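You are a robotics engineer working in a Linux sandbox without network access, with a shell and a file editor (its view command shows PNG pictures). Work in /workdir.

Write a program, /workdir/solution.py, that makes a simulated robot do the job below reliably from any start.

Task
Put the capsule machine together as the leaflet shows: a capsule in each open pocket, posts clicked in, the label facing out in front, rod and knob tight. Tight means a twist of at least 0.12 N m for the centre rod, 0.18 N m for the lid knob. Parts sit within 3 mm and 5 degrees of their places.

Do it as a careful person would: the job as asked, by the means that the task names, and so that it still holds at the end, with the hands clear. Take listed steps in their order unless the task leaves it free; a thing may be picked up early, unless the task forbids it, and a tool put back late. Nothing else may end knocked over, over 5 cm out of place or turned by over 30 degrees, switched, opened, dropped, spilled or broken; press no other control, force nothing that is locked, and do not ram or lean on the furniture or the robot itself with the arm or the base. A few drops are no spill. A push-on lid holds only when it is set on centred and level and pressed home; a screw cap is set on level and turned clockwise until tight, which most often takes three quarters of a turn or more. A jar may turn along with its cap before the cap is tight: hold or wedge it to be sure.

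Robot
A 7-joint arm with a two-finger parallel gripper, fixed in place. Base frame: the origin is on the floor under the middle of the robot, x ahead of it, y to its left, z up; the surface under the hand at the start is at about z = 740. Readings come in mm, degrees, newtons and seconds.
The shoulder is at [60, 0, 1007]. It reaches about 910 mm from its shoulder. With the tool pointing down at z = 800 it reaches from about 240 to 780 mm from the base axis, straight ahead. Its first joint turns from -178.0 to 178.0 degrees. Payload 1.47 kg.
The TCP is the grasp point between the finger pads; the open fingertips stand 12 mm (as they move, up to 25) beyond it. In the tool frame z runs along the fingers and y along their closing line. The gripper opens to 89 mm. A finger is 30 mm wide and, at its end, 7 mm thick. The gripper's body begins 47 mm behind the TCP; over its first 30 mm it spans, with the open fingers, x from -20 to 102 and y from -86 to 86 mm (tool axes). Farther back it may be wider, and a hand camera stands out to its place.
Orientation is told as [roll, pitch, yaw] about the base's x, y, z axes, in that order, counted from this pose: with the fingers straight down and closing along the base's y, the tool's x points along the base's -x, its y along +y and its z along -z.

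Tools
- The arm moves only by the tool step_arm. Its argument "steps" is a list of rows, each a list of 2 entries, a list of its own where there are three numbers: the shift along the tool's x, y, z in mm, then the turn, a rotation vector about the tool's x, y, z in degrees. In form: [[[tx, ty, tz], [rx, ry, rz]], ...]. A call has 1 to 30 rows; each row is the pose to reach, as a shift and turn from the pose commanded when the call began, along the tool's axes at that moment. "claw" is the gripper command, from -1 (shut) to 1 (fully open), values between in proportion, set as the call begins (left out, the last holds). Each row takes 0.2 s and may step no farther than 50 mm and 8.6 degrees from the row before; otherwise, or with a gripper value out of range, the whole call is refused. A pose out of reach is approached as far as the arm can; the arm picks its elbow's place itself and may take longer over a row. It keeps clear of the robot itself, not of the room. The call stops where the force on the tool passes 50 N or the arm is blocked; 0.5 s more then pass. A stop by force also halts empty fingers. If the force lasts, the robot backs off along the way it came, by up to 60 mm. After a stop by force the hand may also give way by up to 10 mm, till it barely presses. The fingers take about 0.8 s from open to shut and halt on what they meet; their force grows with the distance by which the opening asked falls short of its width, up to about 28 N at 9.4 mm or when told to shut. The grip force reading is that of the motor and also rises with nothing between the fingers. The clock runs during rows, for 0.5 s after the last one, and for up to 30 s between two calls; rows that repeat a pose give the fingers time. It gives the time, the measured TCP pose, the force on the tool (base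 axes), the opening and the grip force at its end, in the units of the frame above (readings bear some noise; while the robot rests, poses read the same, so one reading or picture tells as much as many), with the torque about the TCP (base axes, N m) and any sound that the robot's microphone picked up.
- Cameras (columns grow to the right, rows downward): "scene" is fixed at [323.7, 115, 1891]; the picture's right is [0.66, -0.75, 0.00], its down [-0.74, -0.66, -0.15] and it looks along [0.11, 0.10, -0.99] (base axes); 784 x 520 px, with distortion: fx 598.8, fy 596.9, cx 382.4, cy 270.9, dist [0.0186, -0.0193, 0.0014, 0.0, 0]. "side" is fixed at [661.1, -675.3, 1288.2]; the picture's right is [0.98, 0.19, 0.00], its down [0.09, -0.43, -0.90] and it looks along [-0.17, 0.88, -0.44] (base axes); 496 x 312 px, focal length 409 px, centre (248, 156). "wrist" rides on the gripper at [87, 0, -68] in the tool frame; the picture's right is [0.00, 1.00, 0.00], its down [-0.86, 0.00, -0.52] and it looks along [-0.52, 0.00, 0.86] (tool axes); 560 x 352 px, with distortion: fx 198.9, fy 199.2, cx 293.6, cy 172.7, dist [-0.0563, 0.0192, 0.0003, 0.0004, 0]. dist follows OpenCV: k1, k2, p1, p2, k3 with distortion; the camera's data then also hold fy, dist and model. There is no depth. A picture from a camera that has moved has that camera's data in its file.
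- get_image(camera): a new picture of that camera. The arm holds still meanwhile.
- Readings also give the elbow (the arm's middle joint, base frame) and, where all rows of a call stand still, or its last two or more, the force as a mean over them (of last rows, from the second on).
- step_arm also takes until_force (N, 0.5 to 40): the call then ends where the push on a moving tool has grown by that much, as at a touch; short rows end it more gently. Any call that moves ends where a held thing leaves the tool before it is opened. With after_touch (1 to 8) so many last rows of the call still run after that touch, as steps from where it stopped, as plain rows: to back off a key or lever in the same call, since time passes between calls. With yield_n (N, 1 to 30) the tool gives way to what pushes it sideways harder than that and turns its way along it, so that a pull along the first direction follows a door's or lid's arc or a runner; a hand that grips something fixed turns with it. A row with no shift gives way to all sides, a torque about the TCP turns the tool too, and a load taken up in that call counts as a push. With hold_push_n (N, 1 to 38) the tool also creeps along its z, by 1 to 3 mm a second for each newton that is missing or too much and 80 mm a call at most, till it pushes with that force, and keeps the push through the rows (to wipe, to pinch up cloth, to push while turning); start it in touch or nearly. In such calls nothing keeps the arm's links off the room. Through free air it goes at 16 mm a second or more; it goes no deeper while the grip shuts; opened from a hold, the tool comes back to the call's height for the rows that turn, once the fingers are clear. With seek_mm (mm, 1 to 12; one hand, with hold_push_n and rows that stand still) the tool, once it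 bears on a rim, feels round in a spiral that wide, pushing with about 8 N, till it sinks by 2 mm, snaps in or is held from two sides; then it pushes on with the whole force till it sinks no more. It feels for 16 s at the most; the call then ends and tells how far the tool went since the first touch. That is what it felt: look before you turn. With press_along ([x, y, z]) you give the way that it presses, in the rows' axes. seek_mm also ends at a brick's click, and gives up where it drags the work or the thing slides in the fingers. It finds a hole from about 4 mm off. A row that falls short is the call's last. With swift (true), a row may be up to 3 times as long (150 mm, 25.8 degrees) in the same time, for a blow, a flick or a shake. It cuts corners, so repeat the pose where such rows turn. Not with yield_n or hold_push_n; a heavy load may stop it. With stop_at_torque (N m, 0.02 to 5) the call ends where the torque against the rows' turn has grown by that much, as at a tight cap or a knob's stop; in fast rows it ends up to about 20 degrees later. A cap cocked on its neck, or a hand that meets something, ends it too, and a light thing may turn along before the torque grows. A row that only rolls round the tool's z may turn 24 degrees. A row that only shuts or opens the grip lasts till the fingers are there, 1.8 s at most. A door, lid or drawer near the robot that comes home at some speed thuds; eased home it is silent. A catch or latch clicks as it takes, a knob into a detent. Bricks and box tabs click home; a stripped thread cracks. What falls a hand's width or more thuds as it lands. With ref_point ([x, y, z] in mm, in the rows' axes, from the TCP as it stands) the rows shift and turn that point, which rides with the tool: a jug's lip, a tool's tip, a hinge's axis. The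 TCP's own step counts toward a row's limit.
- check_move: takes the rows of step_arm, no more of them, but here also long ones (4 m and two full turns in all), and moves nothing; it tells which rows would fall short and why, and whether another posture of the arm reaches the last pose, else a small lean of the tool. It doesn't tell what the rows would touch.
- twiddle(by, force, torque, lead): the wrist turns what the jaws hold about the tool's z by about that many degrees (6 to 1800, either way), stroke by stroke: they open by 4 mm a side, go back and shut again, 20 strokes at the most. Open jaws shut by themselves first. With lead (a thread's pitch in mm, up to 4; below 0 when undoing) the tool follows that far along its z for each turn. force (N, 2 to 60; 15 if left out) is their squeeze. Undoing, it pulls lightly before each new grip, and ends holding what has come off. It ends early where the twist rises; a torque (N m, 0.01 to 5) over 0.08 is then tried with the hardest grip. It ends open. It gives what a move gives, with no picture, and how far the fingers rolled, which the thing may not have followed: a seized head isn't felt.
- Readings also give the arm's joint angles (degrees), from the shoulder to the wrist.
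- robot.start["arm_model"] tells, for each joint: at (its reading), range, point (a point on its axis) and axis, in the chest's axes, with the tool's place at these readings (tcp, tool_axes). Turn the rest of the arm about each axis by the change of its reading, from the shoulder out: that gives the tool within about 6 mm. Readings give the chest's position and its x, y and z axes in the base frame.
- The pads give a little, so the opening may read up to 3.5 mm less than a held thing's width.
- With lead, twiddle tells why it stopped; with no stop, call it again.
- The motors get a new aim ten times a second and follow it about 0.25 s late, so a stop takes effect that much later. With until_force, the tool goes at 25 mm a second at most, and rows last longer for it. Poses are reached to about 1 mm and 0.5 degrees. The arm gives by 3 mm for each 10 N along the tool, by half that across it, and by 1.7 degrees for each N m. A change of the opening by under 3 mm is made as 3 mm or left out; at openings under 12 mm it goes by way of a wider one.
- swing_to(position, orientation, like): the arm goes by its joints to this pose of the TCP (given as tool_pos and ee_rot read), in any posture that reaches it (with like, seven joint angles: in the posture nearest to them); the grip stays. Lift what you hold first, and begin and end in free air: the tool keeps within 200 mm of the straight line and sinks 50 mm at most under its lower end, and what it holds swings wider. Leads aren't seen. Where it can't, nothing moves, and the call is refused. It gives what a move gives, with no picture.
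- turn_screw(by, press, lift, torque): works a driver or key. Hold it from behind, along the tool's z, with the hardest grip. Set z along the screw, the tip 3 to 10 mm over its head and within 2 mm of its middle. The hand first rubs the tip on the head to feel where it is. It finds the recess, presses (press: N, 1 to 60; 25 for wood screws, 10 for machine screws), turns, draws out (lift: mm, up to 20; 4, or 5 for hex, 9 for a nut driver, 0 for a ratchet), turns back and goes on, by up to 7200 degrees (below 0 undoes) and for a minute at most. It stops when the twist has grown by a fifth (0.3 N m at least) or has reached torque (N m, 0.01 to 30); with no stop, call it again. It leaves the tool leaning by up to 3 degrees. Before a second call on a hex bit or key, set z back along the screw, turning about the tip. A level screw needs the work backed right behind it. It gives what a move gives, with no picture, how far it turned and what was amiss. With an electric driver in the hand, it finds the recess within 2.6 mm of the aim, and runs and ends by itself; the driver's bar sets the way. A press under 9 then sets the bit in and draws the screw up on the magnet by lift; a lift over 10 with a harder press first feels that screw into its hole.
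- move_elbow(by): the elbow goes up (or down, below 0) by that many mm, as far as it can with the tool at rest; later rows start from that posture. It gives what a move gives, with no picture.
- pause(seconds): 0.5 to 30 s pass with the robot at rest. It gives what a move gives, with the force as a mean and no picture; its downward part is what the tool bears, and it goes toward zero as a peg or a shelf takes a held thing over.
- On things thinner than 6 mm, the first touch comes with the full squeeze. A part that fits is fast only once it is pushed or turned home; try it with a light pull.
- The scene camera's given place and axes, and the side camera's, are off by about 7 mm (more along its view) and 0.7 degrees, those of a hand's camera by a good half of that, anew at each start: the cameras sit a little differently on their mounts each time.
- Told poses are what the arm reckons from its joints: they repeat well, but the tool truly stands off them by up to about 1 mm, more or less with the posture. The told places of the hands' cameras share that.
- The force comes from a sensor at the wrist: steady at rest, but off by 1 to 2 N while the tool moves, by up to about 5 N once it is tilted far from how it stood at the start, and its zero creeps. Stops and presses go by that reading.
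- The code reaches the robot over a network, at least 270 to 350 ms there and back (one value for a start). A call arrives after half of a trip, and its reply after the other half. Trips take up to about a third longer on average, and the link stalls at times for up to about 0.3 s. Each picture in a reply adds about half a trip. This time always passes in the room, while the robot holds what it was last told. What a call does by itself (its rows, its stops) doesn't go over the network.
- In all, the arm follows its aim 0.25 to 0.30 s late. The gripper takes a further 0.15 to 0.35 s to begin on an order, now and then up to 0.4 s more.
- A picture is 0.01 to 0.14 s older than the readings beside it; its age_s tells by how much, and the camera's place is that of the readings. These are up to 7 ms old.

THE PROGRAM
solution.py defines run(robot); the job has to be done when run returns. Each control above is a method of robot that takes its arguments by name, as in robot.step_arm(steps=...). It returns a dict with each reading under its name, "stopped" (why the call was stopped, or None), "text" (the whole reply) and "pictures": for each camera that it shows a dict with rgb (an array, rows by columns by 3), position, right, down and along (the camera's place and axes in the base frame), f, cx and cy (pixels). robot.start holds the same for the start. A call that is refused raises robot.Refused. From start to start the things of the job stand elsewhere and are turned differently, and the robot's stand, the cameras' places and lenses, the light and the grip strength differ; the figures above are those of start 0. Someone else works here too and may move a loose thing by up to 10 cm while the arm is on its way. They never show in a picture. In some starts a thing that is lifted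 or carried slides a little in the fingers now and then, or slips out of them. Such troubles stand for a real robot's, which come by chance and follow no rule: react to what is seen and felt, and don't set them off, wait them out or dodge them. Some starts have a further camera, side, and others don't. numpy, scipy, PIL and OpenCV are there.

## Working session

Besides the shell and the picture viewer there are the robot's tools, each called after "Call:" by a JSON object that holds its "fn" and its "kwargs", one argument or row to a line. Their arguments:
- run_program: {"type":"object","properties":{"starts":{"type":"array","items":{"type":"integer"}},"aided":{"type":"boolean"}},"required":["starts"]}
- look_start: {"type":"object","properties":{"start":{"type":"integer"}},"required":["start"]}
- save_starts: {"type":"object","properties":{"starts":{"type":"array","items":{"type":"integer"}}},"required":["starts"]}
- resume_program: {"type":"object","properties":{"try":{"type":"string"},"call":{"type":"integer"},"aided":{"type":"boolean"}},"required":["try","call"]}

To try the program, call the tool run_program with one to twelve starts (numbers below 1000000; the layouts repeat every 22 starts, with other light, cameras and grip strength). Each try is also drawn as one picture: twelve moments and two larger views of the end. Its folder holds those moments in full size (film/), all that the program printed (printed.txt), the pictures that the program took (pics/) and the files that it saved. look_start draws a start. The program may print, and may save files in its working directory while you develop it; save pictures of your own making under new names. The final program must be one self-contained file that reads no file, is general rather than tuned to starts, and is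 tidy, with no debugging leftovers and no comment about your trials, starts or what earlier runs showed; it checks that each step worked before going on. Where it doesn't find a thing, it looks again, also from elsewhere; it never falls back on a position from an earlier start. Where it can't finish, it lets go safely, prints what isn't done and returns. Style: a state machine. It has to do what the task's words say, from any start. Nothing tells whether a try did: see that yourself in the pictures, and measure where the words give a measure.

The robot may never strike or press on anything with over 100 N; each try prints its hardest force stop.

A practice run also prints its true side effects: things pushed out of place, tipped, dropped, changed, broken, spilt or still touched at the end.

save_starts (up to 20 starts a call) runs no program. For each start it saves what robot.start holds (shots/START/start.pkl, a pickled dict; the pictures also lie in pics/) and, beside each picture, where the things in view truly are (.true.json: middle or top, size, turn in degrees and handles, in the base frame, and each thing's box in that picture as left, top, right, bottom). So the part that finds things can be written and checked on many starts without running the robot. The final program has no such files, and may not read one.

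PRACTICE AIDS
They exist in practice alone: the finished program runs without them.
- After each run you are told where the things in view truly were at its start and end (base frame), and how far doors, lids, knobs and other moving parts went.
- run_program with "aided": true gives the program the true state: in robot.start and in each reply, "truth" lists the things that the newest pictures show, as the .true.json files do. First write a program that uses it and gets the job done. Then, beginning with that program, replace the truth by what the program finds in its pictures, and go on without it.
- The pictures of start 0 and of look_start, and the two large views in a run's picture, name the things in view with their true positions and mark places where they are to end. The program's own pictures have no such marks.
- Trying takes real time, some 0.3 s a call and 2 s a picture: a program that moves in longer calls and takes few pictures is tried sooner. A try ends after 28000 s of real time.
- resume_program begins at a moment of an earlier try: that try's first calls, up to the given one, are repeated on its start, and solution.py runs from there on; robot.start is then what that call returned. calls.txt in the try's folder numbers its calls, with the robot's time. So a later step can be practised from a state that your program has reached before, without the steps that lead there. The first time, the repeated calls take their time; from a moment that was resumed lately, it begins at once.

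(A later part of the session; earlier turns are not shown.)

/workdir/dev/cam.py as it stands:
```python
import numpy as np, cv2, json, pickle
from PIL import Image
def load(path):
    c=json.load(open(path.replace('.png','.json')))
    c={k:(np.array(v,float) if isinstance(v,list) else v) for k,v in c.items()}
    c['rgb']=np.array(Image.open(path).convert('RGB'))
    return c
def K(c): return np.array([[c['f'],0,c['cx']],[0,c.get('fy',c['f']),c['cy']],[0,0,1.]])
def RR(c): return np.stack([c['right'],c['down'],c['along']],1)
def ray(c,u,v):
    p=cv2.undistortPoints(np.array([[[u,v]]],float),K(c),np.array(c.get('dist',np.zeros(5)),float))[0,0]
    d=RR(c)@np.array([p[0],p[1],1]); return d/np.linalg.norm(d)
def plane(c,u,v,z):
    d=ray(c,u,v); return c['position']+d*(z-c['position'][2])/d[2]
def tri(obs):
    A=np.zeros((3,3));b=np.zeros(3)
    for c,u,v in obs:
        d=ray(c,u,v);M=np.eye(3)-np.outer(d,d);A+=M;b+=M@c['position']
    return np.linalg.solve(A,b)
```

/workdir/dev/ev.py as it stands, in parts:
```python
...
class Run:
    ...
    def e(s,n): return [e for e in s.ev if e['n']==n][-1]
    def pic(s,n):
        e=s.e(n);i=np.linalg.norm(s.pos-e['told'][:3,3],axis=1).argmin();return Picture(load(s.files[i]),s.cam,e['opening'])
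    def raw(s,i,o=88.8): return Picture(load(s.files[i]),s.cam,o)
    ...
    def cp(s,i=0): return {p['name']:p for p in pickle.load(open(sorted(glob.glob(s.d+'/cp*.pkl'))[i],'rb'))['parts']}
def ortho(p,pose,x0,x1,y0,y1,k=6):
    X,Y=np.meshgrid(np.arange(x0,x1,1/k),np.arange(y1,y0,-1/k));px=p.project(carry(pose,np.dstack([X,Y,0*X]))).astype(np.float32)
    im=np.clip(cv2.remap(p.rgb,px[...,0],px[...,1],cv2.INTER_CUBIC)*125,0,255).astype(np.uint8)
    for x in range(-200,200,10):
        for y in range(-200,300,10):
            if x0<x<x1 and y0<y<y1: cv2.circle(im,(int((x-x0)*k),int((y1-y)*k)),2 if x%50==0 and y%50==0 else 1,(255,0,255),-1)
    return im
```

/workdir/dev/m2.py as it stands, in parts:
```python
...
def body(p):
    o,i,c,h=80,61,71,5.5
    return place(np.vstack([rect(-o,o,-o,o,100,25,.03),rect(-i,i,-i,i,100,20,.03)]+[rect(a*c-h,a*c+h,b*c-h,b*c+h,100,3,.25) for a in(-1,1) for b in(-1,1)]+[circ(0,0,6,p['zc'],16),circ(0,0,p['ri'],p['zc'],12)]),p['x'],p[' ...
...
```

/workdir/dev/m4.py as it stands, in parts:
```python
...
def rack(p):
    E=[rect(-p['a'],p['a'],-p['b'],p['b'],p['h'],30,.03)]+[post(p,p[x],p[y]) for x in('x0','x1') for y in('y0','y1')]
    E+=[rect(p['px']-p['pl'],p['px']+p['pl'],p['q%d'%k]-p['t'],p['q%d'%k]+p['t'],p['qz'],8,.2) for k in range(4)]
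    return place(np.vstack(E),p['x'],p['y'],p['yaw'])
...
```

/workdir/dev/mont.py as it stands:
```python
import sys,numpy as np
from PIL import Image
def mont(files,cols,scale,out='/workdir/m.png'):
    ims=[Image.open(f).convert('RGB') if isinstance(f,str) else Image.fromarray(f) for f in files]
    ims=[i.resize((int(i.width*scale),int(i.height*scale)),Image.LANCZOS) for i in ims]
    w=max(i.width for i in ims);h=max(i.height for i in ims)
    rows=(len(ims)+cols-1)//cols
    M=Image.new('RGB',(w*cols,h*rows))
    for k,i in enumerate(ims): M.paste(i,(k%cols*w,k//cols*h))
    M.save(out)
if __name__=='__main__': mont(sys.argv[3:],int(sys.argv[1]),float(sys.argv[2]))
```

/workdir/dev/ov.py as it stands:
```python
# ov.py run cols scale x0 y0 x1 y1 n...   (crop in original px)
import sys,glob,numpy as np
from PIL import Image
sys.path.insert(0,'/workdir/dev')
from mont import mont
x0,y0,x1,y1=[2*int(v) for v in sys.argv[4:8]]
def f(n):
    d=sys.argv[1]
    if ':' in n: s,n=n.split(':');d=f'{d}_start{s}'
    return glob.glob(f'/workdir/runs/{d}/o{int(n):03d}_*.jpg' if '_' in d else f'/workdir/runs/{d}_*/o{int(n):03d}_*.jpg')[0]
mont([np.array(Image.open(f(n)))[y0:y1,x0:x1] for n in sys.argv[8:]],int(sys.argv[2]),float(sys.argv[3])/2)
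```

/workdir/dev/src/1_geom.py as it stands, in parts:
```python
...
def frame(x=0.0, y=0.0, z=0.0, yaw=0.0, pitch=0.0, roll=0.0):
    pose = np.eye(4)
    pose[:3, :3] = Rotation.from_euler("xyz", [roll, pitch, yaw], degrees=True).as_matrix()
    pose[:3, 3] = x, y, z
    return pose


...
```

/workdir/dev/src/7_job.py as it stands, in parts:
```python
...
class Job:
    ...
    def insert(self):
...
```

Call:
{"fn": "run_program", "kwargs": {
  "starts": [0,1,2,3]
}}

```text
start 0: the program ran to its end; ended at 1057 s after 412 calls; force stops 0; side effects: none; picture: runs/010_start0/film.png
truly, at the start (base frame, mm): machine body middle [489.0, 265.0, 790.0], turned -46.0 degrees; coin drawer middle [418.0, 113.0, 777.0], turned -134.0 degrees; coin mechanism middle [554.0, 130.0, 769.0], turned 107.0 degrees; deck plate middle [431.0, 445.0, 754.0], turned 127.0 degrees; capsule wheel middle [272.0, 309.0, 755.0], turned 154.0 degrees; brush plate middle [670.0, 223.0, 761.0], turned 80.0 degrees; toy capsule middle [510.0, 22.0, 756.0], turned -26.0 degrees; toy capsule middle [765.0, -35.0, 756.0], turned -6.0 degrees; toy capsule middle [615.0, -36.0, 756.0], turned -30.0 degrees; plain pane middle [273.0, 640.0, 797.0], turned 40.0 degrees; plain pane middle [297.0, 611.0, 797.0], turned 40.0 degrees; plain pane middle [322.0, 581.0, 797.0], turned 40.0 degrees; front pane middle [346.0, 552.0, 797.0], turned 40.0 degrees; machine lid middle [862.0, 98.0, 753.0], turned -176.0 degrees; corner post middle [184.0, 559.0, 806.0], turned -50.0 degrees; corner post middle [219.0, 517.0, 806.0], turned -50.0 degrees
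truly, at the end (base frame, mm): machine body middle [487.0, 264.0, 790.0], turned -46.0 degrees; coin drawer middle [457.0, 282.0, 788.0], turned 134.0 degrees; coin mechanism middle [412.0, 232.0, 811.0], turned -46.0 degrees; capsule wheel middle [488.0, 266.0, 854.0], turned 130.0 degrees; brush plate middle [514.0, 238.0, 858.0], turned -46.0 degrees; toy capsule middle [514.0, 290.0, 855.0], turned 33.0 degrees; toy capsule middle [459.0, 243.0, 855.0], turned 21.0 degrees; toy capsule middle [464.0, 292.0, 855.0], turned -76.0 degrees; plain pane middle [440.0, 317.0, 889.0], turned 44.0 degrees; plain pane middle [540.0, 314.0, 889.0], turned -46.0 degrees; plain pane middle [539.0, 215.0, 889.0], turned 44.0 degrees; front pane middle [438.0, 216.0, 889.0], turned -46.0 degrees; machine lid middle [489.0, 266.0, 946.0], turned -46.0 degrees; corner post middle [589.0, 264.0, 884.0], turned -46.0 degrees; corner post middle [487.0, 166.0, 884.0], turned -46.0 degrees; corner post middle [490.0, 366.0, 884.0], turned -46.0 degrees
0.1 0.3] F [1.0, 1.7, 1.2] mean force: [0.68, 1.5, 6.31] | the tool went since the first touch: [0.5, -0.7, 0.0] | stopped in row 5: it sank and bears again, or is held from two sides; the commanded pose is now the measured one
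351@847 placed q 0.97 [0.7 72.6 100.0 / 0.0 0.0 -180.0]
351@847 === plain pane 3
351@847 plan score 23.8 tilt 0
357@858 close q 0.92 change [1.7 1.4 0.0 / -3.3 -0.0 -0.1] at [273.5 638.9 748.0 / -3.3 -0.0 -140.1]
360@864 grip w 2.8 F [-0.7, 1.9, 0.2] off [-0.2 -1.1 0.0 / 0.2 0.0 0.0]
361@864 gripped
366@872 hover w 2.8 F [0.6, 0.8, -0.3] inhand q 0.62 [0.1 0.0 0.0 / 0.0 -0.1 0.0] body q 0.82 [0.1 1.6 0.0 / 0.0 0.0 0.1] off [-0.1 0.2 -0.4 / -0.0 0.1 -0.1]
369@882 sunk [-0.5 0.1 0.3 / 0.1 0.1 -0.1] F [-0.6, 0.1, 1.7] M [-0.12, 0.01, 0.0] stopped in row 3: TOUCH
373@887 placed q 0.96 [-71.0 0.6 100.0 / 0.0 0.0 -89.9]
373@887 === lid
373@887 plan score 16.3 tilt 30
377@897 close q 0.99 change [-0.1 -0.1 0.0 / 0.0 0.0 0.0] at [861.6 97.1 740.0 / 0.0 0.0 94.3]
380@904 grip w 40.0 F [-0.1, 0.2, 0.7] off [0.6 0.2 -0.3 / 0.0 -0.2 -0.0]
381@904 gripped
386@914 hover w 40.0 F [0.5, 0.2, -1.5] inhand q 0.86 [-0.5 0.4 0.7 / 0.2 0.2 0.1] body q 0.00 [-0.0 -0.0 0.0 / 0.0 0.0 0.0] off [0.5 0.1 0.1 / 0.0 -0.0 0.1]
388@921 sunk [0.2 0.2 -1.1 / -0.2 -0.2 -0.2] F [-0.2, 0.0, 0.3] M [0.02, -0.12, 0.0] stopped in row 22: TOUCH
392@926 placed q 0.61 [-0.4 -0.1 194.0 / 0.0 0.0 -90.7]
392@926 === lid knob
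392@926 plan score 17.5 tilt 0
395@932 close q 0.77 change [-0.2 -0.3 0.0 / 0.0 0.0 0.0] at [593.4 20.1 740.0 / 0.0 0.0 -180.0]
398@939 grip w 28.0 F [0.3, 0.1, 0.8] off [0.2 -0.1 -1.0 / 0.0 0.0 0.0]
399@939 gripped
404@948 hover w 28.0 F [-0.3, 0.1, -0.3] inhand q 0.62 [-0.4 -0.0 0.1 / 0.0 0.1 0.0] body q 0.00 [-0.0 -0.0 0.0 / 0.0 0.0 0.0] off [-0.1 -0.3 0.0 / 0.2 -0.2 -0.1]
406@952 sunk [-0.3 -0.1 3.7 / -0.1 -0.1 0.1] F [0.0, 0.0, 1.1] M [0.01, -0.01, 0.0] stopped in row 10: TOUCH
407@1016 twiddle [0.1 -0.0 -0.3 / -0.5 -0.0 150.3] F [0.2, -0.6, 0.6] mean force: [0.13, -0.48, 0.54] | fingers rolled: 1050.0 | strokes: 7
408@1051   ! twiddle mean force: [0.03, -0.18, 0.67] | fingers rolled: 181.0 | strokes: 4 | stopped: the twist at the wrist rose to the torque asked for
408@1051 twiddle [0.2 -0.1 -0.6 / 0.3 -0.2 -28.8] F [-0.1, -0.3, 0.6] mean force: [0.03, -0.18, 0.67] | fingers rolled: 181.0 | strokes: 4 | stopped: the twist at the wrist rose to the torque asked for
412@1056 placed q 0.74 [-0.3 0.4 220.0 / 0.0 0.0 -105.0]
END calls 412 clock 1056 cpu 26

start 1: the program ran to its end; ended at 614 s after 219 calls; force stops 0; side effects: none; picture: runs/010_start1/film.png
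truly, at the start (base frame, mm): machine body middle [513.0, 302.0, 790.0], turned -139.0 degrees; coin drawer middle [407.0, 143.0, 777.0], turned -94.0 degrees; coin mechanism middle [599.0, 41.0, 769.0], turned -41.0 degrees; deck plate middle [398.0, 473.0, 754.0], turned -67.0 degrees; capsule wheel middle [303.0, 275.0, 755.0], turned -43.0 degrees; brush plate middle [666.0, 181.0, 763.0], turned -113.0 degrees; toy capsule middle [568.0, -29.0, 756.0], turned -46.0 degrees; toy capsule middle [693.0, -64.0, 756.0], turned 109.0 degrees; toy capsule middle [644.0, -22.0, 756.0], turned -75.0 degrees; plain pane middle [220.0, 649.0, 797.0], turned 51.0 degrees; plain pane middle [250.0, 625.0, 797.0], turned 51.0 degrees; plain pane middle [279.0, 601.0, 797.0], turned 51.0 degrees; front pane middle [309.0, 577.0, 797.0], turned 51.0 degrees; machine lid middle [839.0, 103.0, 753.0], turned 145.0 degrees; corner post middle [148.0, 553.0, 806.0], turned -39.0 degrees; corner post middle [190.0, 519.0, 806.0], turned -39.0 degrees
truly, at the end (base frame, mm): machine body middle [510.0, 301.0, 790.0], turned -138.0 degrees; coin drawer middle [528.0, 330.0, 788.0], turned -137.0 degrees; coin mechanism middle [481.0, 378.0, 811.0], turned -138.0 degrees; deck plate middle [511.0, 299.0, 848.0], turned -138.0 degrees; capsule wheel middle [511.0, 299.0, 854.0], turned -48.0 degrees; brush plate middle [483.0, 274.0, 858.0], turned -138.0 degrees; toy capsule middle [535.0, 273.0, 855.0], turned -78.0 degrees; toy capsule middle [537.0, 322.0, 855.0], turned 140.0 degrees; toy capsule middle [487.0, 325.0, 855.0], turned 41.0 degrees; plain pane middle [221.0, 649.0, 797.0], turned 51.0 degrees; plain pane middle [250.0, 625.0, 797.0], turned 51.0 degrees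; plain pane middle [280.0, 601.0, 797.0], turned 51.0 degrees; front pane middle [309.0, 577.0, 797.0], turned 51.0 degrees; machine lid middle [839.0, 103.0, 753.0], turned 145.0 degrees; corner post middle [148.0, 553.0, 806.0], turned -39.0 degrees; corner post middle [151.0, 473.0, 771.0], turned -42.0 degrees
.2 -0.0] at [213.1 461.8 748.0 / 0.4 -0.2 -114.5]
169@335 grip w 7.2 F [-0.4, -0.3, 0.1] off [0.2 0.2 0.1 / 0.1 0.0 -0.2]
170@335 gripped
175@343 hover w 7.2 F [-0.1, -0.3, -1.2] inhand q 0.88 [-1.4 -0.2 -0.2 / 0.1 0.8 0.0] body q 0.86 [-0.9 0.3 0.0 / 0.0 0.0 0.1] off [-0.0 0.5 0.0 / 0.1 -0.0 -0.2]
177@350 sunk [0.9 -0.3 8.5 / -0.1 -0.2 0.0] F [-2.1, -1.6, 0.1] M [-0.03, 0.03, 0.0] stopped in row 23: TOUCH
178@412 twiddle [-0.7 0.1 -4.5 / -0.1 -0.7 150.6] F [-0.2, -0.2, -0.1] mean force: [-0.21, -0.07, -0.12] | fingers rolled: 1050.0 | strokes: 7
179@473 twiddle [-1.0 0.1 -0.8 / 0.2 -0.8 151.1] F [-0.2, -0.2, 0.1] mean force: [-0.25, -0.11, 0.03] | fingers rolled: 900.0 | strokes: 6
180@546   ! twiddle mean force: [-0.05, -0.07, 0.05] | fingers rolled: 810.0 | strokes: 7 | stopped: it turns too hard, or the strokes slip, at about 0.13 N m
180@546 twiddle [-1.2 -2.4 0.4 / 0.2 0.5 88.4] F [0.0, -0.1, 0.2] mean force: [-0.05, -0.07, 0.05] | fingers rolled: 810.0 | strokes: 7 | stopped: it turns too hard, or the strokes slip, at about 0.13 N m
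184@551 placed q 0.54 [0.4 -0.6 69.0 / 0.0 0.0 -15.0]
184@551 === post 1
184@551 plan score 23.9 tilt 0
188@559 close q 0.97 change [0.8 -2.1 0.0 / 0.3 0.2 -0.1] at [156.5 476.3 750.0 / 0.3 0.2 -129.6]
191@566 grip w 18.0 F [0.1, -0.4, 0.4] off [-0.0 0.5 -0.3 / -0.2 0.0 -0.2]
192@566 gripped
197@573 hover w 18.0 F [0.0, -0.3, -0.2] inhand q 0.95 [-0.0 -0.2 -0.0 / -0.0 0.1 -0.0] body q 0.79 [0.9 -0.3 0.0 / 0.0 0.0 -0.0] off [-0.0 0.5 -0.1 / 0.0 0.1 -0.2]
199@579 sunk [-0.2 0.5 1.7 / 0.0 0.0 0.3] F [0.0, -0.2, 0.7] M [0.01, -0.01, -0.01] stopped in row 15: TOUCH
200@582 press [-1.4 0.1 1.5 / -0.0 0.2 0.3] F [-1.9, -2.2, 11.9] mean force: [-1.74, -1.86, 9.81]
201@584 press [-6.9 0.2 0.4 / -0.0 1.2 0.3] F [-0.9, -0.8, 22.7] mean force: [-1.5, -1.48, 20.55]
202@586 press [-6.8 0.2 -30.9 / -0.0 1.3 0.3] F [-0.3, -0.5, 21.4] mean force: [-1.21, -1.34, 21.72] | heard: snap
207@594 placed q 1.00 [-70.4 -71.0 88.0 / 0.0 0.0 0.4]
207@594 === post 2
207@594 plan score 23.9 tilt 0
213@603 close q 0.97 change [0.8 -2.3 0.0 / 0.4 0.2 0.2] at [191.3 518.8 750.0 / 0.4 0.2 -129.3]
216@610 grip w 18.0 F [0.1, -0.1, 0.2] off [0.0 0.3 0.0 / -0.1 -0.1 0.1]
217@610 gripped
219@614   ! step_arm stopped in row 4: the held thing left the tool; the commanded pose is now the measured one
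setback: the arm was stopped as it rose: stopped in row 4: the held thing left the tool; the commanded pose is now the measured one
END calls 219 clock 614 cpu 16

start 2: the program ran to its end; ended at 44 s after 22 calls; force stops 0; side effects: none; picture: runs/010_start2/film.png
truly, at the start (base frame, mm): machine body middle [577.0, 207.0, 790.0], turned 20.0 degrees; coin drawer middle [444.0, 101.0, 777.0], turned 22.0 degrees; coin mechanism middle [710.0, -182.0, 769.0], turned -154.0 degrees; deck plate middle [500.0, 404.0, 754.0], turned -39.0 degrees; capsule wheel middle [329.0, 242.0, 755.0], turned -46.0 degrees; brush plate middle [732.0, 277.0, 755.0], turned 60.0 degrees; toy capsule middle [678.0, -13.0, 756.0], turned -53.0 degrees; toy capsule middle [797.0, -121.0, 756.0], turned 58.0 degrees; toy capsule middle [626.0, -70.0, 756.0], turned -41.0 degrees; plain pane middle [251.0, 528.0, 797.0], turned 58.0 degrees; plain pane middle [283.0, 508.0, 797.0], turned 58.0 degrees; plain pane middle [316.0, 488.0, 797.0], turned 58.0 degrees; front pane middle [348.0, 468.0, 797.0], turned 58.0 degrees; machine lid middle [829.0, 31.0, 753.0], turned 136.0 degrees; corner post middle [191.0, 423.0, 806.0], turned -32.0 degrees; corner post middle [238.0, 394.0, 806.0], turned -32.0 degrees
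truly, at the end (base frame, mm): machine body middle [577.0, 207.0, 790.0], turned 20.0 degrees; coin drawer middle [442.0, 117.0, 777.0], turned 40.0 degrees; coin mechanism middle [710.0, -182.0, 769.0], turned -154.0 degrees; deck plate middle [500.0, 404.0, 754.0], turned -39.0 degrees; capsule wheel middle [329.0, 242.0, 755.0], turned -46.0 degrees; brush plate middle [732.0, 277.0, 755.0], turned 60.0 degrees; toy capsule middle [678.0, -13.0, 756.0], turned -53.0 degrees; toy capsule middle [797.0, -121.0, 756.0], turned 58.0 degrees; toy capsule middle [626.0, -70.0, 756.0], turned -41.0 degrees; plain pane middle [251.0, 528.0, 797.0], turned 58.0 degrees; plain pane middle [283.0, 508.0, 797.0], turned 58.0 degrees; plain pane middle [316.0, 488.0, 797.0], turned 58.0 degrees; front pane middle [348.0, 468.0, 797.0], turned 58.0 degrees; machine lid middle [829.0, 31.0, 753.0], turned 136.0 degrees; corner post middle [191.0, 423.0, 806.0], turned -32.0 degrees; corner post middle [238.0, 394.0, 806.0], turned -32.0 degrees
6@9 label [0.33, 0.0, 0.0, 0.0, 0.0, 0.0, 0.0, 0.0, 0.0, 0.0, 0.0, 0.0, 0.0, 0.0, 0.0, 0.0]
14@25 calibrated 0.55 0.96 [2.2 -0.9 -7.3 / -0.2 0.4 0.0] body [577.0 209.6 740.0 / 0.0 0.0 20.4]
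14@25 lid [830.7 30.6 740.0 / 0.0 0.0 46.0] q [(0.96)]
14@25 capsule wheel [330.3 241.9 740.0 / 0.0 0.0 44.2] q [(0.99)]
14@25 deck plate [500.5 404.1 740.0 / 0.0 0.0 -38.8] q [(0.99)]
14@25 brush plate [736.8 285.1 739.2 / 0.0 -27.4 59.6] q [(0.96)]
14@25 brush stand [723.2 132.0 740.0 / 0.0 0.0 44.8] q [(0.83), (0.08)]
14@25 coin drawer [445.2 101.2 740.0 / 0.0 0.0 22.3] q [(0.9)]
14@25 capsule 1 [678.9 -13.1 740.0 / 0.0 0.0 0.0] q [(0.88), (0.84), (0.8)]
14@25 capsule 2 [627.3 -70.6 740.0 / 0.0 0.0 0.0] q [(0.88), (0.84), (0.8)]
14@25 capsule 3 [798.9 -120.9 740.0 / 0.0 0.0 0.0] q [(0.88), (0.84), (0.8)]
14@25 coin mechanism [713.2 -187.4 740.0 / 0.0 0.0 -154.2] q [(0.99), (0.33), (0.31), (0.23)]
14@25 lid knob [618.1 -3.2 740.0 / 0.0 0.0 0.0] q [(0.7), (0.39), (0.15), (0.08)]
14@25 === coin drawer
14@25 plan score 24.0 tilt 0
16@34 close q 0.91 change [0.1 0.2 0.0 / 0.0 0.0 0.1] at [445.2 101.0 740.0 / 0.0 0.0 -157.6]
19@40 grip w 5.9 F [-0.1, -0.1, 0.1] off [-0.4 -0.3 0.1 / 0.1 0.1 0.2]
20@40 gripped
22@44   ! step_arm stopped in row 4: the held thing left the tool; the commanded pose is now the measured one
setback: the arm was stopped as it rose: stopped in row 4: the held thing left the tool; the commanded pose is now the measured one
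END calls 22 clock 44 cpu 6

start 3: the program ran to its end; ended at 222 s after 115 calls; force stops 0; side effects: none; picture: runs/010_start3/film.png
truly, at the start (base frame, mm): machine body middle [493.0, 281.0, 790.0], turned -45.0 degrees; coin drawer middle [596.0, 131.0, 777.0], turned -124.0 degrees; coin mechanism middle [444.0, 112.0, 769.0], turned 21.0 degrees; deck plate middle [332.0, 402.0, 754.0], turned -31.0 degrees; capsule wheel middle [350.0, 192.0, 755.0], turned 53.0 degrees; brush plate middle [712.0, 301.0, 758.0], turned -163.0 degrees; toy capsule middle [602.0, -66.0, 756.0], turned -71.0 degrees; toy capsule middle [784.0, -12.0, 756.0], turned 16.0 degrees; toy capsule middle [690.0, -18.0, 756.0], turned 37.0 degrees; plain pane middle [238.0, 626.0, 797.0], turned 43.0 degrees; plain pane middle [264.0, 598.0, 797.0], turned 43.0 degrees; plain pane middle [290.0, 571.0, 797.0], turned 43.0 degrees; front pane middle [316.0, 543.0, 797.0], turned 43.0 degrees; machine lid middle [831.0, 169.0, 753.0], turned -128.0 degrees; corner post middle [154.0, 541.0, 806.0], turned -47.0 degrees; corner post middle [191.0, 501.0, 806.0], turned -47.0 degrees
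truly, at the end (base frame, mm): machine body middle [493.0, 281.0, 790.0], turned -45.0 degrees; coin drawer middle [463.0, 298.0, 788.0], turned 135.0 degrees; coin mechanism middle [418.0, 249.0, 811.0], turned -45.0 degrees; deck plate middle [496.0, 283.0, 848.0], turned -45.0 degrees; capsule wheel middle [496.0, 283.0, 854.0], turned -134.0 degrees; brush plate middle [522.0, 256.0, 858.0], turned -45.0 degrees; toy capsule middle [602.0, -66.0, 756.0], turned -71.0 degrees; toy capsule middle [784.0, -12.0, 756.0], turned 16.0 degrees; toy capsule middle [724.0, 110.0, 757.0], turned 50.0 degrees; plain pane middle [238.0, 626.0, 797.0], turned 43.0 degrees; plain pane middle [264.0, 598.0, 797.0], turned 43.0 degrees; plain pane middle [290.0, 571.0, 797.0], turned 43.0 degrees; front pane middle [316.0, 543.0, 797.0], turned 43.0 degrees; machine lid middle [831.0, 169.0, 753.0], turned -128.0 degrees; corner post middle [154.0, 541.0, 806.0], turned -47.0 degrees; corner post middle [191.0, 501.0, 806.0], turned -47.0 degrees
0.1 0.1]
57@106 gripped
62@114 hover w 19.9 F [-0.2, -0.2, -0.7] inhand q 0.71 [1.2 0.1 -0.4 / -0.1 -0.3 0.0] body q 0.91 [-0.1 -0.5 0.0 / 0.0 0.0 0.1] off [0.2 0.0 -0.3 / 0.1 -0.0 -0.2]
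64@118 sunk [-0.1 0.8 5.2 / -0.3 0.0 0.2] F [0.0, -0.4, 0.0] M [0.01, 0.07, 0.02] stopped in row 8: TOUCH
65@118 stuck
66@132   ! step_arm mean force: [-0.57, -1.44, 7.12] | the tool went since the first touch: [1.1, 0.0, -4.8] | stopped in row 5: it sank and bears again, or is held from two sides; the commanded pose is now the measured one
66@132 seek [0.8 2.8 -0.4 / 1.6 0.3 -0.5] F [-0.5, -0.1, 0.3] mean force: [-0.57, -1.44, 7.12] | the tool went since the first touch: [1.1, 0.0, -4.8] | stopped in row 5: it sank and bears again, or is held from two sides; the commanded pose is now the measured one
70@137 placed q 0.97 [0.7 1.2 94.0 / 0.0 0.0 -0.1]
70@137 === capsule wheel
70@137 plan score 21.6 tilt 0
73@143 close q 0.95 change [-0.0 -0.1 0.0 / 0.0 0.0 0.0] at [350.4 192.0 740.0 / 0.0 0.0 53.0]
76@150 grip w 28.8 F [-0.1, -0.4, 1.3] off [-0.1 -0.1 -0.2 / -0.0 -0.2 -0.1]
77@150 gripped
82@160 hover w 28.8 F [0.0, -0.3, -0.5] inhand q 0.90 [0.3 0.1 -0.0 / 0.1 0.2 0.0] body q 0.88 [-0.0 0.5 0.0 / 0.0 0.0 0.1] off [0.5 -0.1 -0.1 / 0.1 0.2 -0.1]
84@166 sunk [-1.1 0.5 0.3 / -0.1 0.1 0.1] F [0.0, -0.3, 0.7] M [0.02, 0.1, 0.04] stopped in row 16: TOUCH
88@170 placed q 0.94 [0.0 0.8 99.0 / 0.0 0.0 -90.1]
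88@170 === brush plate
88@170 plan score 12.0 tilt 35
92@178 close q 0.88 change [1.3 -0.0 0.4 / -0.8 -9.4 1.0] at [702.7 296.4 741.7 / 5.3 -33.0 -163.2]
95@186 grip w 36.0 F [0.4, -0.3, 0.0] off [-0.2 0.4 -0.6 / 0.1 0.0 0.1]
96@186 gripped
101@195 hover w 36.0 F [-0.1, 0.0, 0.2] inhand q 0.87 [-0.3 0.1 0.5 / -0.1 0.8 0.0] body q 0.87 [0.4 -0.3 0.0 / 0.0 0.0 -0.1] off [-0.1 -0.3 0.3 / 0.1 -0.2 -0.2]
103@201 sunk [0.2 0.3 -0.2 / -0.1 -0.1 0.2] F [0.5, 0.1, 0.6] M [-0.01, 0.06, 0.04] stopped in row 14: TOUCH
107@205 placed q 0.90 [38.0 0.3 99.0 / 0.0 0.0 0.4]
107@205 === capsule 1
107@205 plan score 18.5 tilt 0
109@211 close q 0.92 change [-0.1 -0.2 0.0 / 0.0 0.0 0.0] at [690.4 -17.5 740.0 / 0.0 0.0 -180.0]
112@218 grip w 29.3 F [0.8, -0.4, 0.1] off [0.4 0.4 -0.2 / 0.1 -0.1 -0.1]
113@218 gripped
115@222   ! step_arm heard: thud | stopped in row 5: the held thing left the tool; the commanded pose is now the measured one
setback: the arm was stopped as it rose: stopped in row 5: the held thing left the tool; the commanded pose is now the measured one
END calls 115 clock 222 cpu 12
```

```bash
cd /workdir && ls -l --time-style=full-iso runs/010_start*/printed.txt | awk '{print $7,$9}'; cat > dev/lg.sh <<'EOF'
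#!/bin/bash
sed -e 's/; the commanded pose is now the measured one//; s/mean force: [^|]*| *//; s/stopped in row [0-9]*: //; s/ off \[.*//; s/the tool went since the first touch/went/' /workdir/runs/$1/printed.txt | grep -v -e ' gripped$' -e ' stuck$' -e 'plan score'
EOF
chmod +x dev/lg.sh; dev/lg.sh 010_start0 | sed -n '/capsule 1$/,/plain pane 3$/p' | grep -v -e ' ! ' -e 'grip w' | sed 's/ at \[.*//; s/ F \[[^]]*\] inhand/ in/' | cut -c1-150
```

```text
00:38:55.982704380 runs/010_start0/printed.txt
00:27:05.948086019 runs/010_start1/printed.txt
00:13:20.827686866 runs/010_start2/printed.txt
00:16:16.682081774 runs/010_start3/printed.txt
109@223 === capsule 1
112@228 close q 0.83 change [0.1 0.1 0.0 / 0.0 0.0 -0.0]
121@243 hover w 29.5 in q 0.94 [-0.3 -0.2 0.0 / 0.0 0.3 0.0] body q 0.81 [0.2 -0.4 0.0 / 0.0 0.0 -0.0]
123@248 sunk [-0.3 -0.0 3.3 / 0.1 -0.1 0.1] F [0.1, 0.2, 1.1] M [-0.04, 0.02, -0.01] TOUCH
127@253 placed q 0.70 [-0.1 37.0 99.0 / 0.0 0.0 -75.0]
127@253 === capsule 2
130@260 close q 0.94 change [0.7 -0.0 0.0 / 0.0 0.0 -0.0]
139@275 hover w 29.5 in q 0.78 [0.6 0.0 0.1 / -0.0 0.1 -0.0] body q 0.81 [-0.1 0.3 0.0 / 0.0 0.0 0.2]
141@280 sunk [-0.5 -0.0 0.5 / -0.0 -0.1 -0.0] F [0.2, -0.2, 1.0] M [0.03, 0.05, -0.02] TOUCH
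145@285 placed q 0.79 [-35.2 -0.4 99.0 / 0.0 0.0 180.0]
145@285 === capsule 3
147@292 close q 0.82 change [0.6 0.3 0.0 / 0.0 0.0 -0.0]
156@307 hover w 29.3 in q 0.91 [-0.0 0.1 0.1 / -0.0 -0.2 0.0] body q 0.84 [-0.3 -0.1 0.0 / 0.0 0.0 -0.1]
158@312 sunk [-0.6 0.1 4.7 / 0.2 0.0 0.3] F [0.1, 0.1, 0.6] M [0.0, -0.02, 0.0] TOUCH
160@330 seek [3.4 -4.0 -0.2 / 0.1 0.6 1.6] F [5.6, -5.6, 11.5] went: [-6.5, 0.9, -4.7]
164@336 placed q 0.67 [-2.0 -34.8 99.0 / 0.0 0.0 -105.0]
164@336 === centre rod
168@342 close q 0.81 change [0.8 -2.2 0.0 / -0.2 -0.2 0.0]
177@356 hover w 7.6 in q 0.70 [-1.6 0.1 -0.3 / -0.0 0.7 -0.0] body q 0.82 [0.2 0.7 0.0 / 0.0 0.0 -0.0]
179@363 sunk [0.9 -0.2 8.2 / -0.1 -0.3 -0.0] F [0.0, 0.2, 1.0] M [-0.06, 0.05, -0.02] TOUCH
180@424 twiddle [-0.6 0.3 -5.7 / -0.2 0.5 150.3] F [0.1, 0.1, 0.4] fingers rolled: 1050.0 | strokes: 7
181@484 twiddle [-0.8 0.2 -1.7 / -0.1 -0.3 150.5] F [-0.2, 0.5, 0.6] fingers rolled: 900.0 | strokes: 6
182@542 twiddle [-1.1 0.0 -0.9 / 0.0 0.0 14.3] F [-0.3, 0.1, 0.4] fingers rolled: 363.0 | strokes: 7 | stopped: it turns too hard, or the strokes slip
186@547 placed q 0.83 [-0.0 -1.3 69.0 / 0.0 0.0 -105.0]
186@547 === post 1
190@553 close q 0.97 change [1.3 -0.9 0.0 / 0.2 0.3 0.1]
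199@568 hover w 18.1 in q 0.95 [-0.5 0.0 -0.1 / 0.0 0.1 -0.0] body q 0.88 [-0.4 -0.3 0.0 / 0.0 0.0 0.0]
201@574 sunk [-0.2 0.0 1.5 / 0.1 0.1 -0.1] F [0.3, 0.1, 0.6] M [-0.01, 0.03, -0.02] TOUCH
202@576 press [-1.4 0.3 1.3 / 0.1 0.2 -0.1] F [-2.1, -1.6, 12.6] mean force: [-1.79, -1.47, 10.52]
203@578 press [-1.7 0.3 -0.5 / 0.1 0.5 -0.1] F [-7.6, -5.9, 23.1] heard: snap
204@581 press [-7.2 0.4 -26.3 / 0.2 1.1 -0.1] F [-0.6, -0.3, 21.8] mean force: [-2.89, -1.93, 22.48]
209@588 placed q 0.91 [-70.9 -71.5 88.0 / 0.0 0.0 -89.9]
209@588 === post 2
215@596 close q 0.95 change [1.4 -1.1 0.0 / 0.2 0.2 -0.1]
224@612 hover w 18.1 in q 0.90 [-0.4 -0.0 -0.0 / 0.0 0.1 -0.0] body q 0.85 [0.5 0.1 0.0 / 0.0 0.0 0.0]
226@617 sunk [0.0 0.3 1.4 / 0.1 0.1 0.1] F [-0.2, -0.1, -0.1] M [0.02, -0.03, 0.0] TOUCH
227@620 press [-1.4 0.1 1.0 / -0.0 0.2 0.1] F [-3.0, -0.6, 11.7] mean force: [-3.0, -0.68, 10.89]
228@622 press [-2.2 0.1 -3.0 / 0.2 0.5 0.1] F [-10.2, -2.9, 23.7] heard: snap
229@625 press [-6.9 0.6 -30.9 / 0.3 1.0 0.1] F [-3.4, 2.2, 21.8] mean force: [-4.78, 0.99, 21.83]
234@632 placed q 1.00 [70.8 -72.0 88.0 / 0.0 0.0 -89.9]
234@632 === post 3
240@642 close q 0.91 change [1.4 -1.2 0.0 / 0.2 0.2 0.2]
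249@656 hover w 18.1 in q 0.95 [0.7 0.0 0.1 / -0.0 0.3 -0.0] body q 0.76 [0.1 -0.9 0.0 / 0.0 0.0 0.2]
251@662 sunk [-0.1 -0.0 2.5 / -0.2 -0.1 -0.1] F [-0.2, 1.0, 0.6] M [-0.13, -0.03, 0.0] TOUCH
252@664 press [-0.8 0.2 2.3 / -0.1 0.0 -0.1] F [-2.7, -0.5, 12.1] mean force: [-2.22, -0.27, 10.18]
253@666 press [-6.2 0.5 1.3 / 0.1 1.0 -0.1] F [-1.5, 0.5, 23.1] mean force: [-2.13, 0.14, 20.72]
254@669 press [-7.1 0.6 -30.5 / 0.3 1.2 -0.1] F [-1.4, 1.5, 21.2] heard: snap
259@676 placed q 1.00 [71.2 70.7 88.0 / 0.0 0.0 -90.2]
259@676 === post 4
265@686 close q 0.92 change [1.1 -1.2 0.0 / 0.1 0.3 0.7]
274@700 hover w 18.1 in q 0.95 [0.9 0.0 0.1 / -0.0 0.4 0.0] body q 0.74 [-0.3 -0.1 0.0 / 0.0 0.0 -0.3]
276@706 sunk [-0.5 -0.1 2.3 / -0.1 0.0 -0.2] F [0.5, 0.6, 1.1] M [-0.08, 0.08, -0.01] TOUCH
277@708 press [-1.2 0.2 2.1 / -0.0 0.2 -0.2] F [-1.5, -0.9, 11.7] mean force: [-1.31, -0.78, 9.87]
278@711 press [-1.9 0.1 1.2 / -0.0 0.6 -0.2] F [-6.8, -5.3, 23.2] heard: snap
279@713 press [-7.0 0.4 -27.1 / -0.0 1.2 -0.2] F [-1.1, -0.2, 21.8] mean force: [-2.69, -1.66, 22.33]
284@720 placed q 1.00 [-70.9 70.9 88.0 / 0.0 0.0 -90.5]
284@720 === front pane
290@728 close q 0.91 change [-1.7 2.7 0.0 / 4.1 -0.0 0.2]
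299@744 hover w 2.8 in q 0.55 [0.1 -0.0 -0.0 / 0.0 0.0 -0.0] body q 0.79 [0.1 -0.5 0.0 / 0.0 0.0 0.4]
302@754 sunk [0.2 1.1 -0.3 / 0.0 0.0 0.1] F [0.1, 0.1, 0.6] M [0.01, 0.1, 0.01] TOUCH
306@759 placed q 0.84 [0.9 -70.6 100.0 / 0.0 0.0 0.2]
306@759 === plain pane 1
312@769 close q 0.92 change [1.5 0.1 0.0 / -2.6 -0.0 0.1]
321@784 hover w 2.8 in q 0.55 [-0.4 0.0 -0.0 / 0.0 0.1 -0.0] body q 0.73 [0.5 0.7 0.0 / 0.0 0.0 -0.1]
324@794 sunk [-0.4 0.2 0.5 / 0.1 -0.2 0.1] F [-0.1, 0.0, 0.2] M [0.01, 0.0, -0.01] TOUCH
328@800 placed q 0.97 [71.0 0.5 100.0 / 0.0 0.0 -89.8]
328@800 === plain pane 2
334@808 close q 0.90 change [1.7 0.6 0.0 / -3.5 -0.0 -0.0]
343@824 hover w 2.8 in q 0.66 [0.0 0.0 0.0 / -0.0 -0.0 0.0] body q 0.66 [-0.4 -1.3 0.0 / 0.0 0.0 -0.1]
345@831 sunk [0.5 -0.8 27.5 / 0.1 -0.1 0.1] F [1.2, 1.4, 0.2] M [-0.04, -0.01, -0.01] TOUCH
347@843 seek [-0.9 -1.9 0.8 / -0.6 -0.1 0.3] F [1.0, 1.7, 1.2] went: [0.5, -0.7, 0.0] | it sank and bears again, or is held from two sides
351@847 placed q 0.97 [0.7 72.6 100.0 / 0.0 0.0 -180.0]
351@847 === plain pane 3
```

View /workdir/runs/010_start0/film.png

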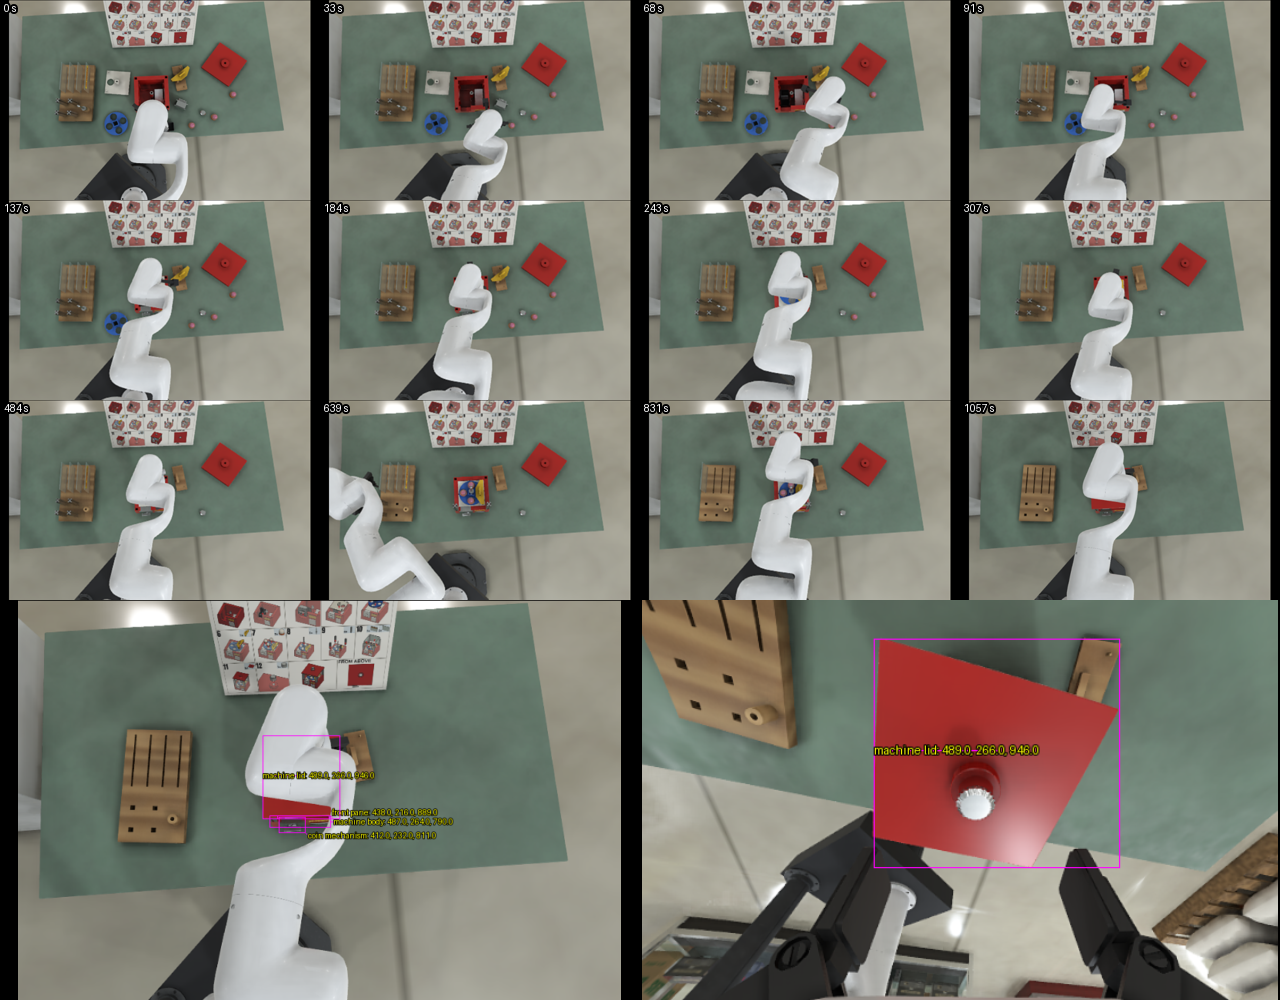

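```bash
cd /workdir
ls runs/010_start1/film | tr '\n' ' '; for s in 1 2 3; do tail -1 runs/010_start$s/trace.txt | cut -c1-170; echo; done; python3 - <<'EOF'
import sys;sys.path.insert(0,'dev')
from mont import mont
from PIL import Image
import numpy as np
mont([np.array(Image.open(f'runs/010_start{s}/film.png').convert('RGB'))[600:,640:] for s in (1,3)],2,1)
EOF
```

```text
00_0s.png 01_36s.png 02_52s.png 03_77s.png 04_93s.png 05_135s.png 06_170s.png 07_216s.png 08_254s.png 09_316s.png 10_473s.png 11_614s.png 219 step_arm {'steps': (4, [[0.0, 0.0, -125.0], [-0.0, 0.0, 0.0]])} -> t 613.6 [190.5, 518.1, 1007.5] [0.1, -0.1, -129.4] F [0.0, 0.0, -0.4] M [0.0, -0.01, -0.01] w 0.0 q

22 step_arm {'steps': (4, [[0.0, -0.0, -125.0], [0.0, 0.0, 0.0]])} -> t 43.9 [444.5, 100.8, 967.0] [-0.1, 0.1, -157.8] F [-0.2, -0.1, -0.1] M [0.01, -0.03, 0.01] w 0.0 q 

115 step_arm {'steps': (5, [[-0.0, -0.0, -150.0], [0.0, 0.0, 0.0]])} -> t 222.0 [690.4, -17.8, 954.0] [-0.1, -0.1, -179.9] F [0.6, -0.2, 0.2] M [0.05, 0.08, 0.02] w 0.0 q
```

View /workdir/m.png

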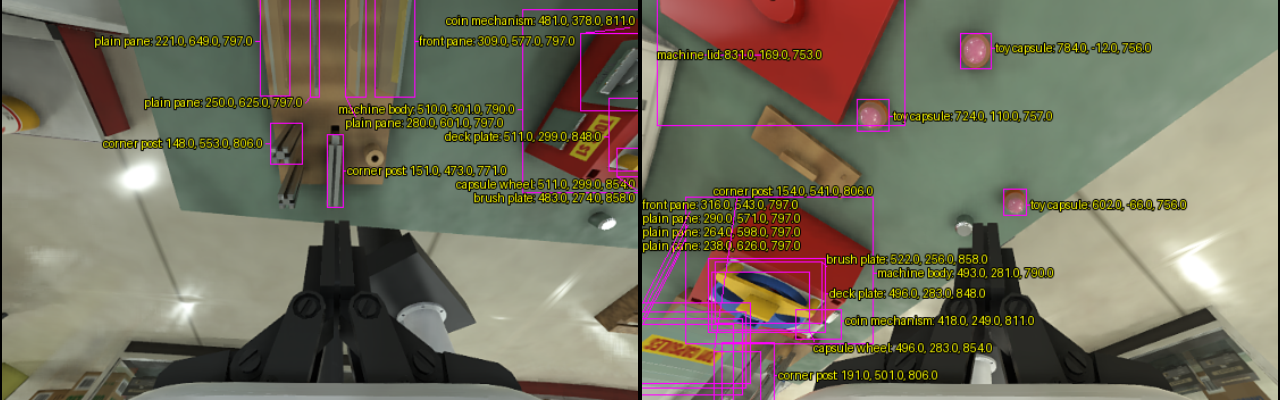

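```bash
cd /workdir && python3 dev/ov.py 010 4 1.5 130 0 450 320 0:299 0:321 0:177 0:199 3:62 0:386 0:404 0:159
```

```text
(no output)
```

View /workdir/m.png

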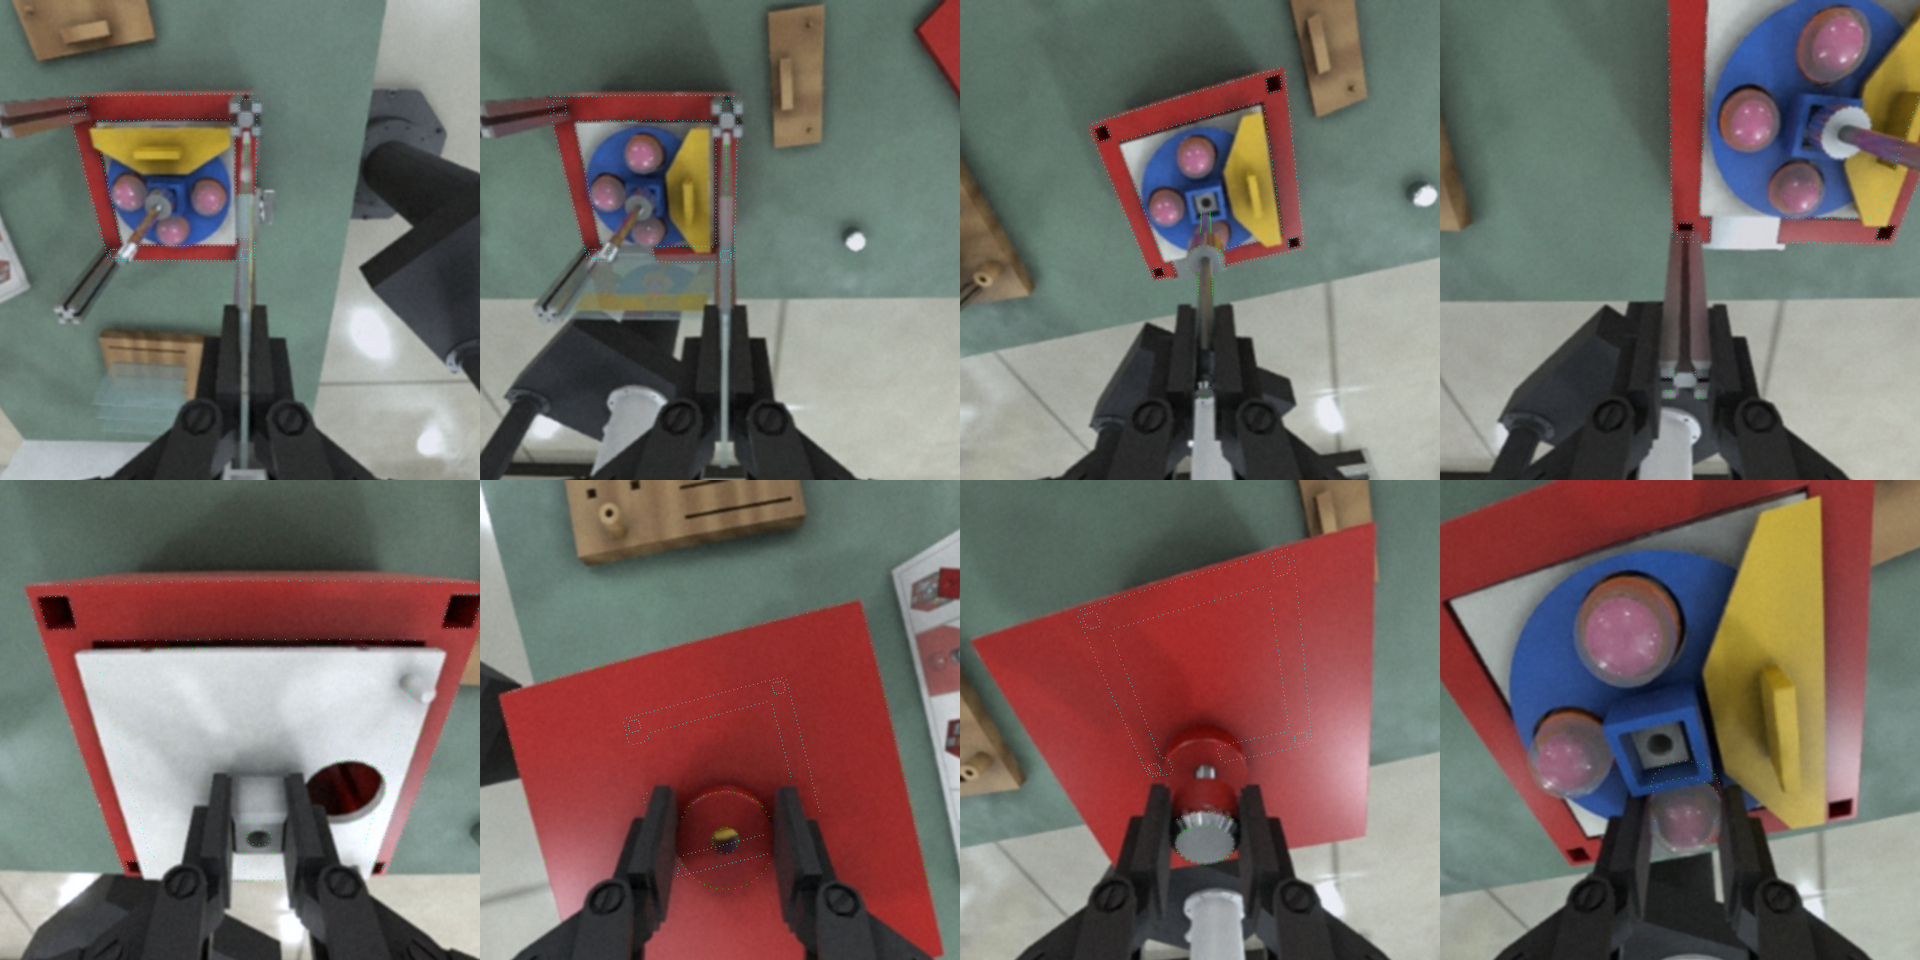

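```bash
cd /workdir/dev && cp -r src src_v1 && python3 - <<'EOF'
from ev import *
r=Run('010_start0');cp=r.cp();body=cp['machine body']['pose'];rack=cp['rack']['pose']
ims=[]
for i in (4,6):
    p=r.raw(i);p.rgb=p.rgb**.55*1.7;ims.append(ortho(p,body@frame(z=16),-70,30,-70,50,5))
for n in (37,):
    p=Run('009').pic(25);p.rgb=p.rgb**.55*1.7;ims.append(ortho(p,body@frame(z=16),-70,30,-70,50,5))
n=[e['n'] for e in r.ev if e['tag']=='close' and e['part']=='plain pane 3'][0]
a=ortho(r.pic(n),rack@frame(z=22),-150,150,-90,90,5)
Image=__import__('PIL.Image').Image
Image.fromarray(np.vstack([np.hstack(ims),a])).save('/workdir/m.png')
EOF
```

```text
(no output)
```

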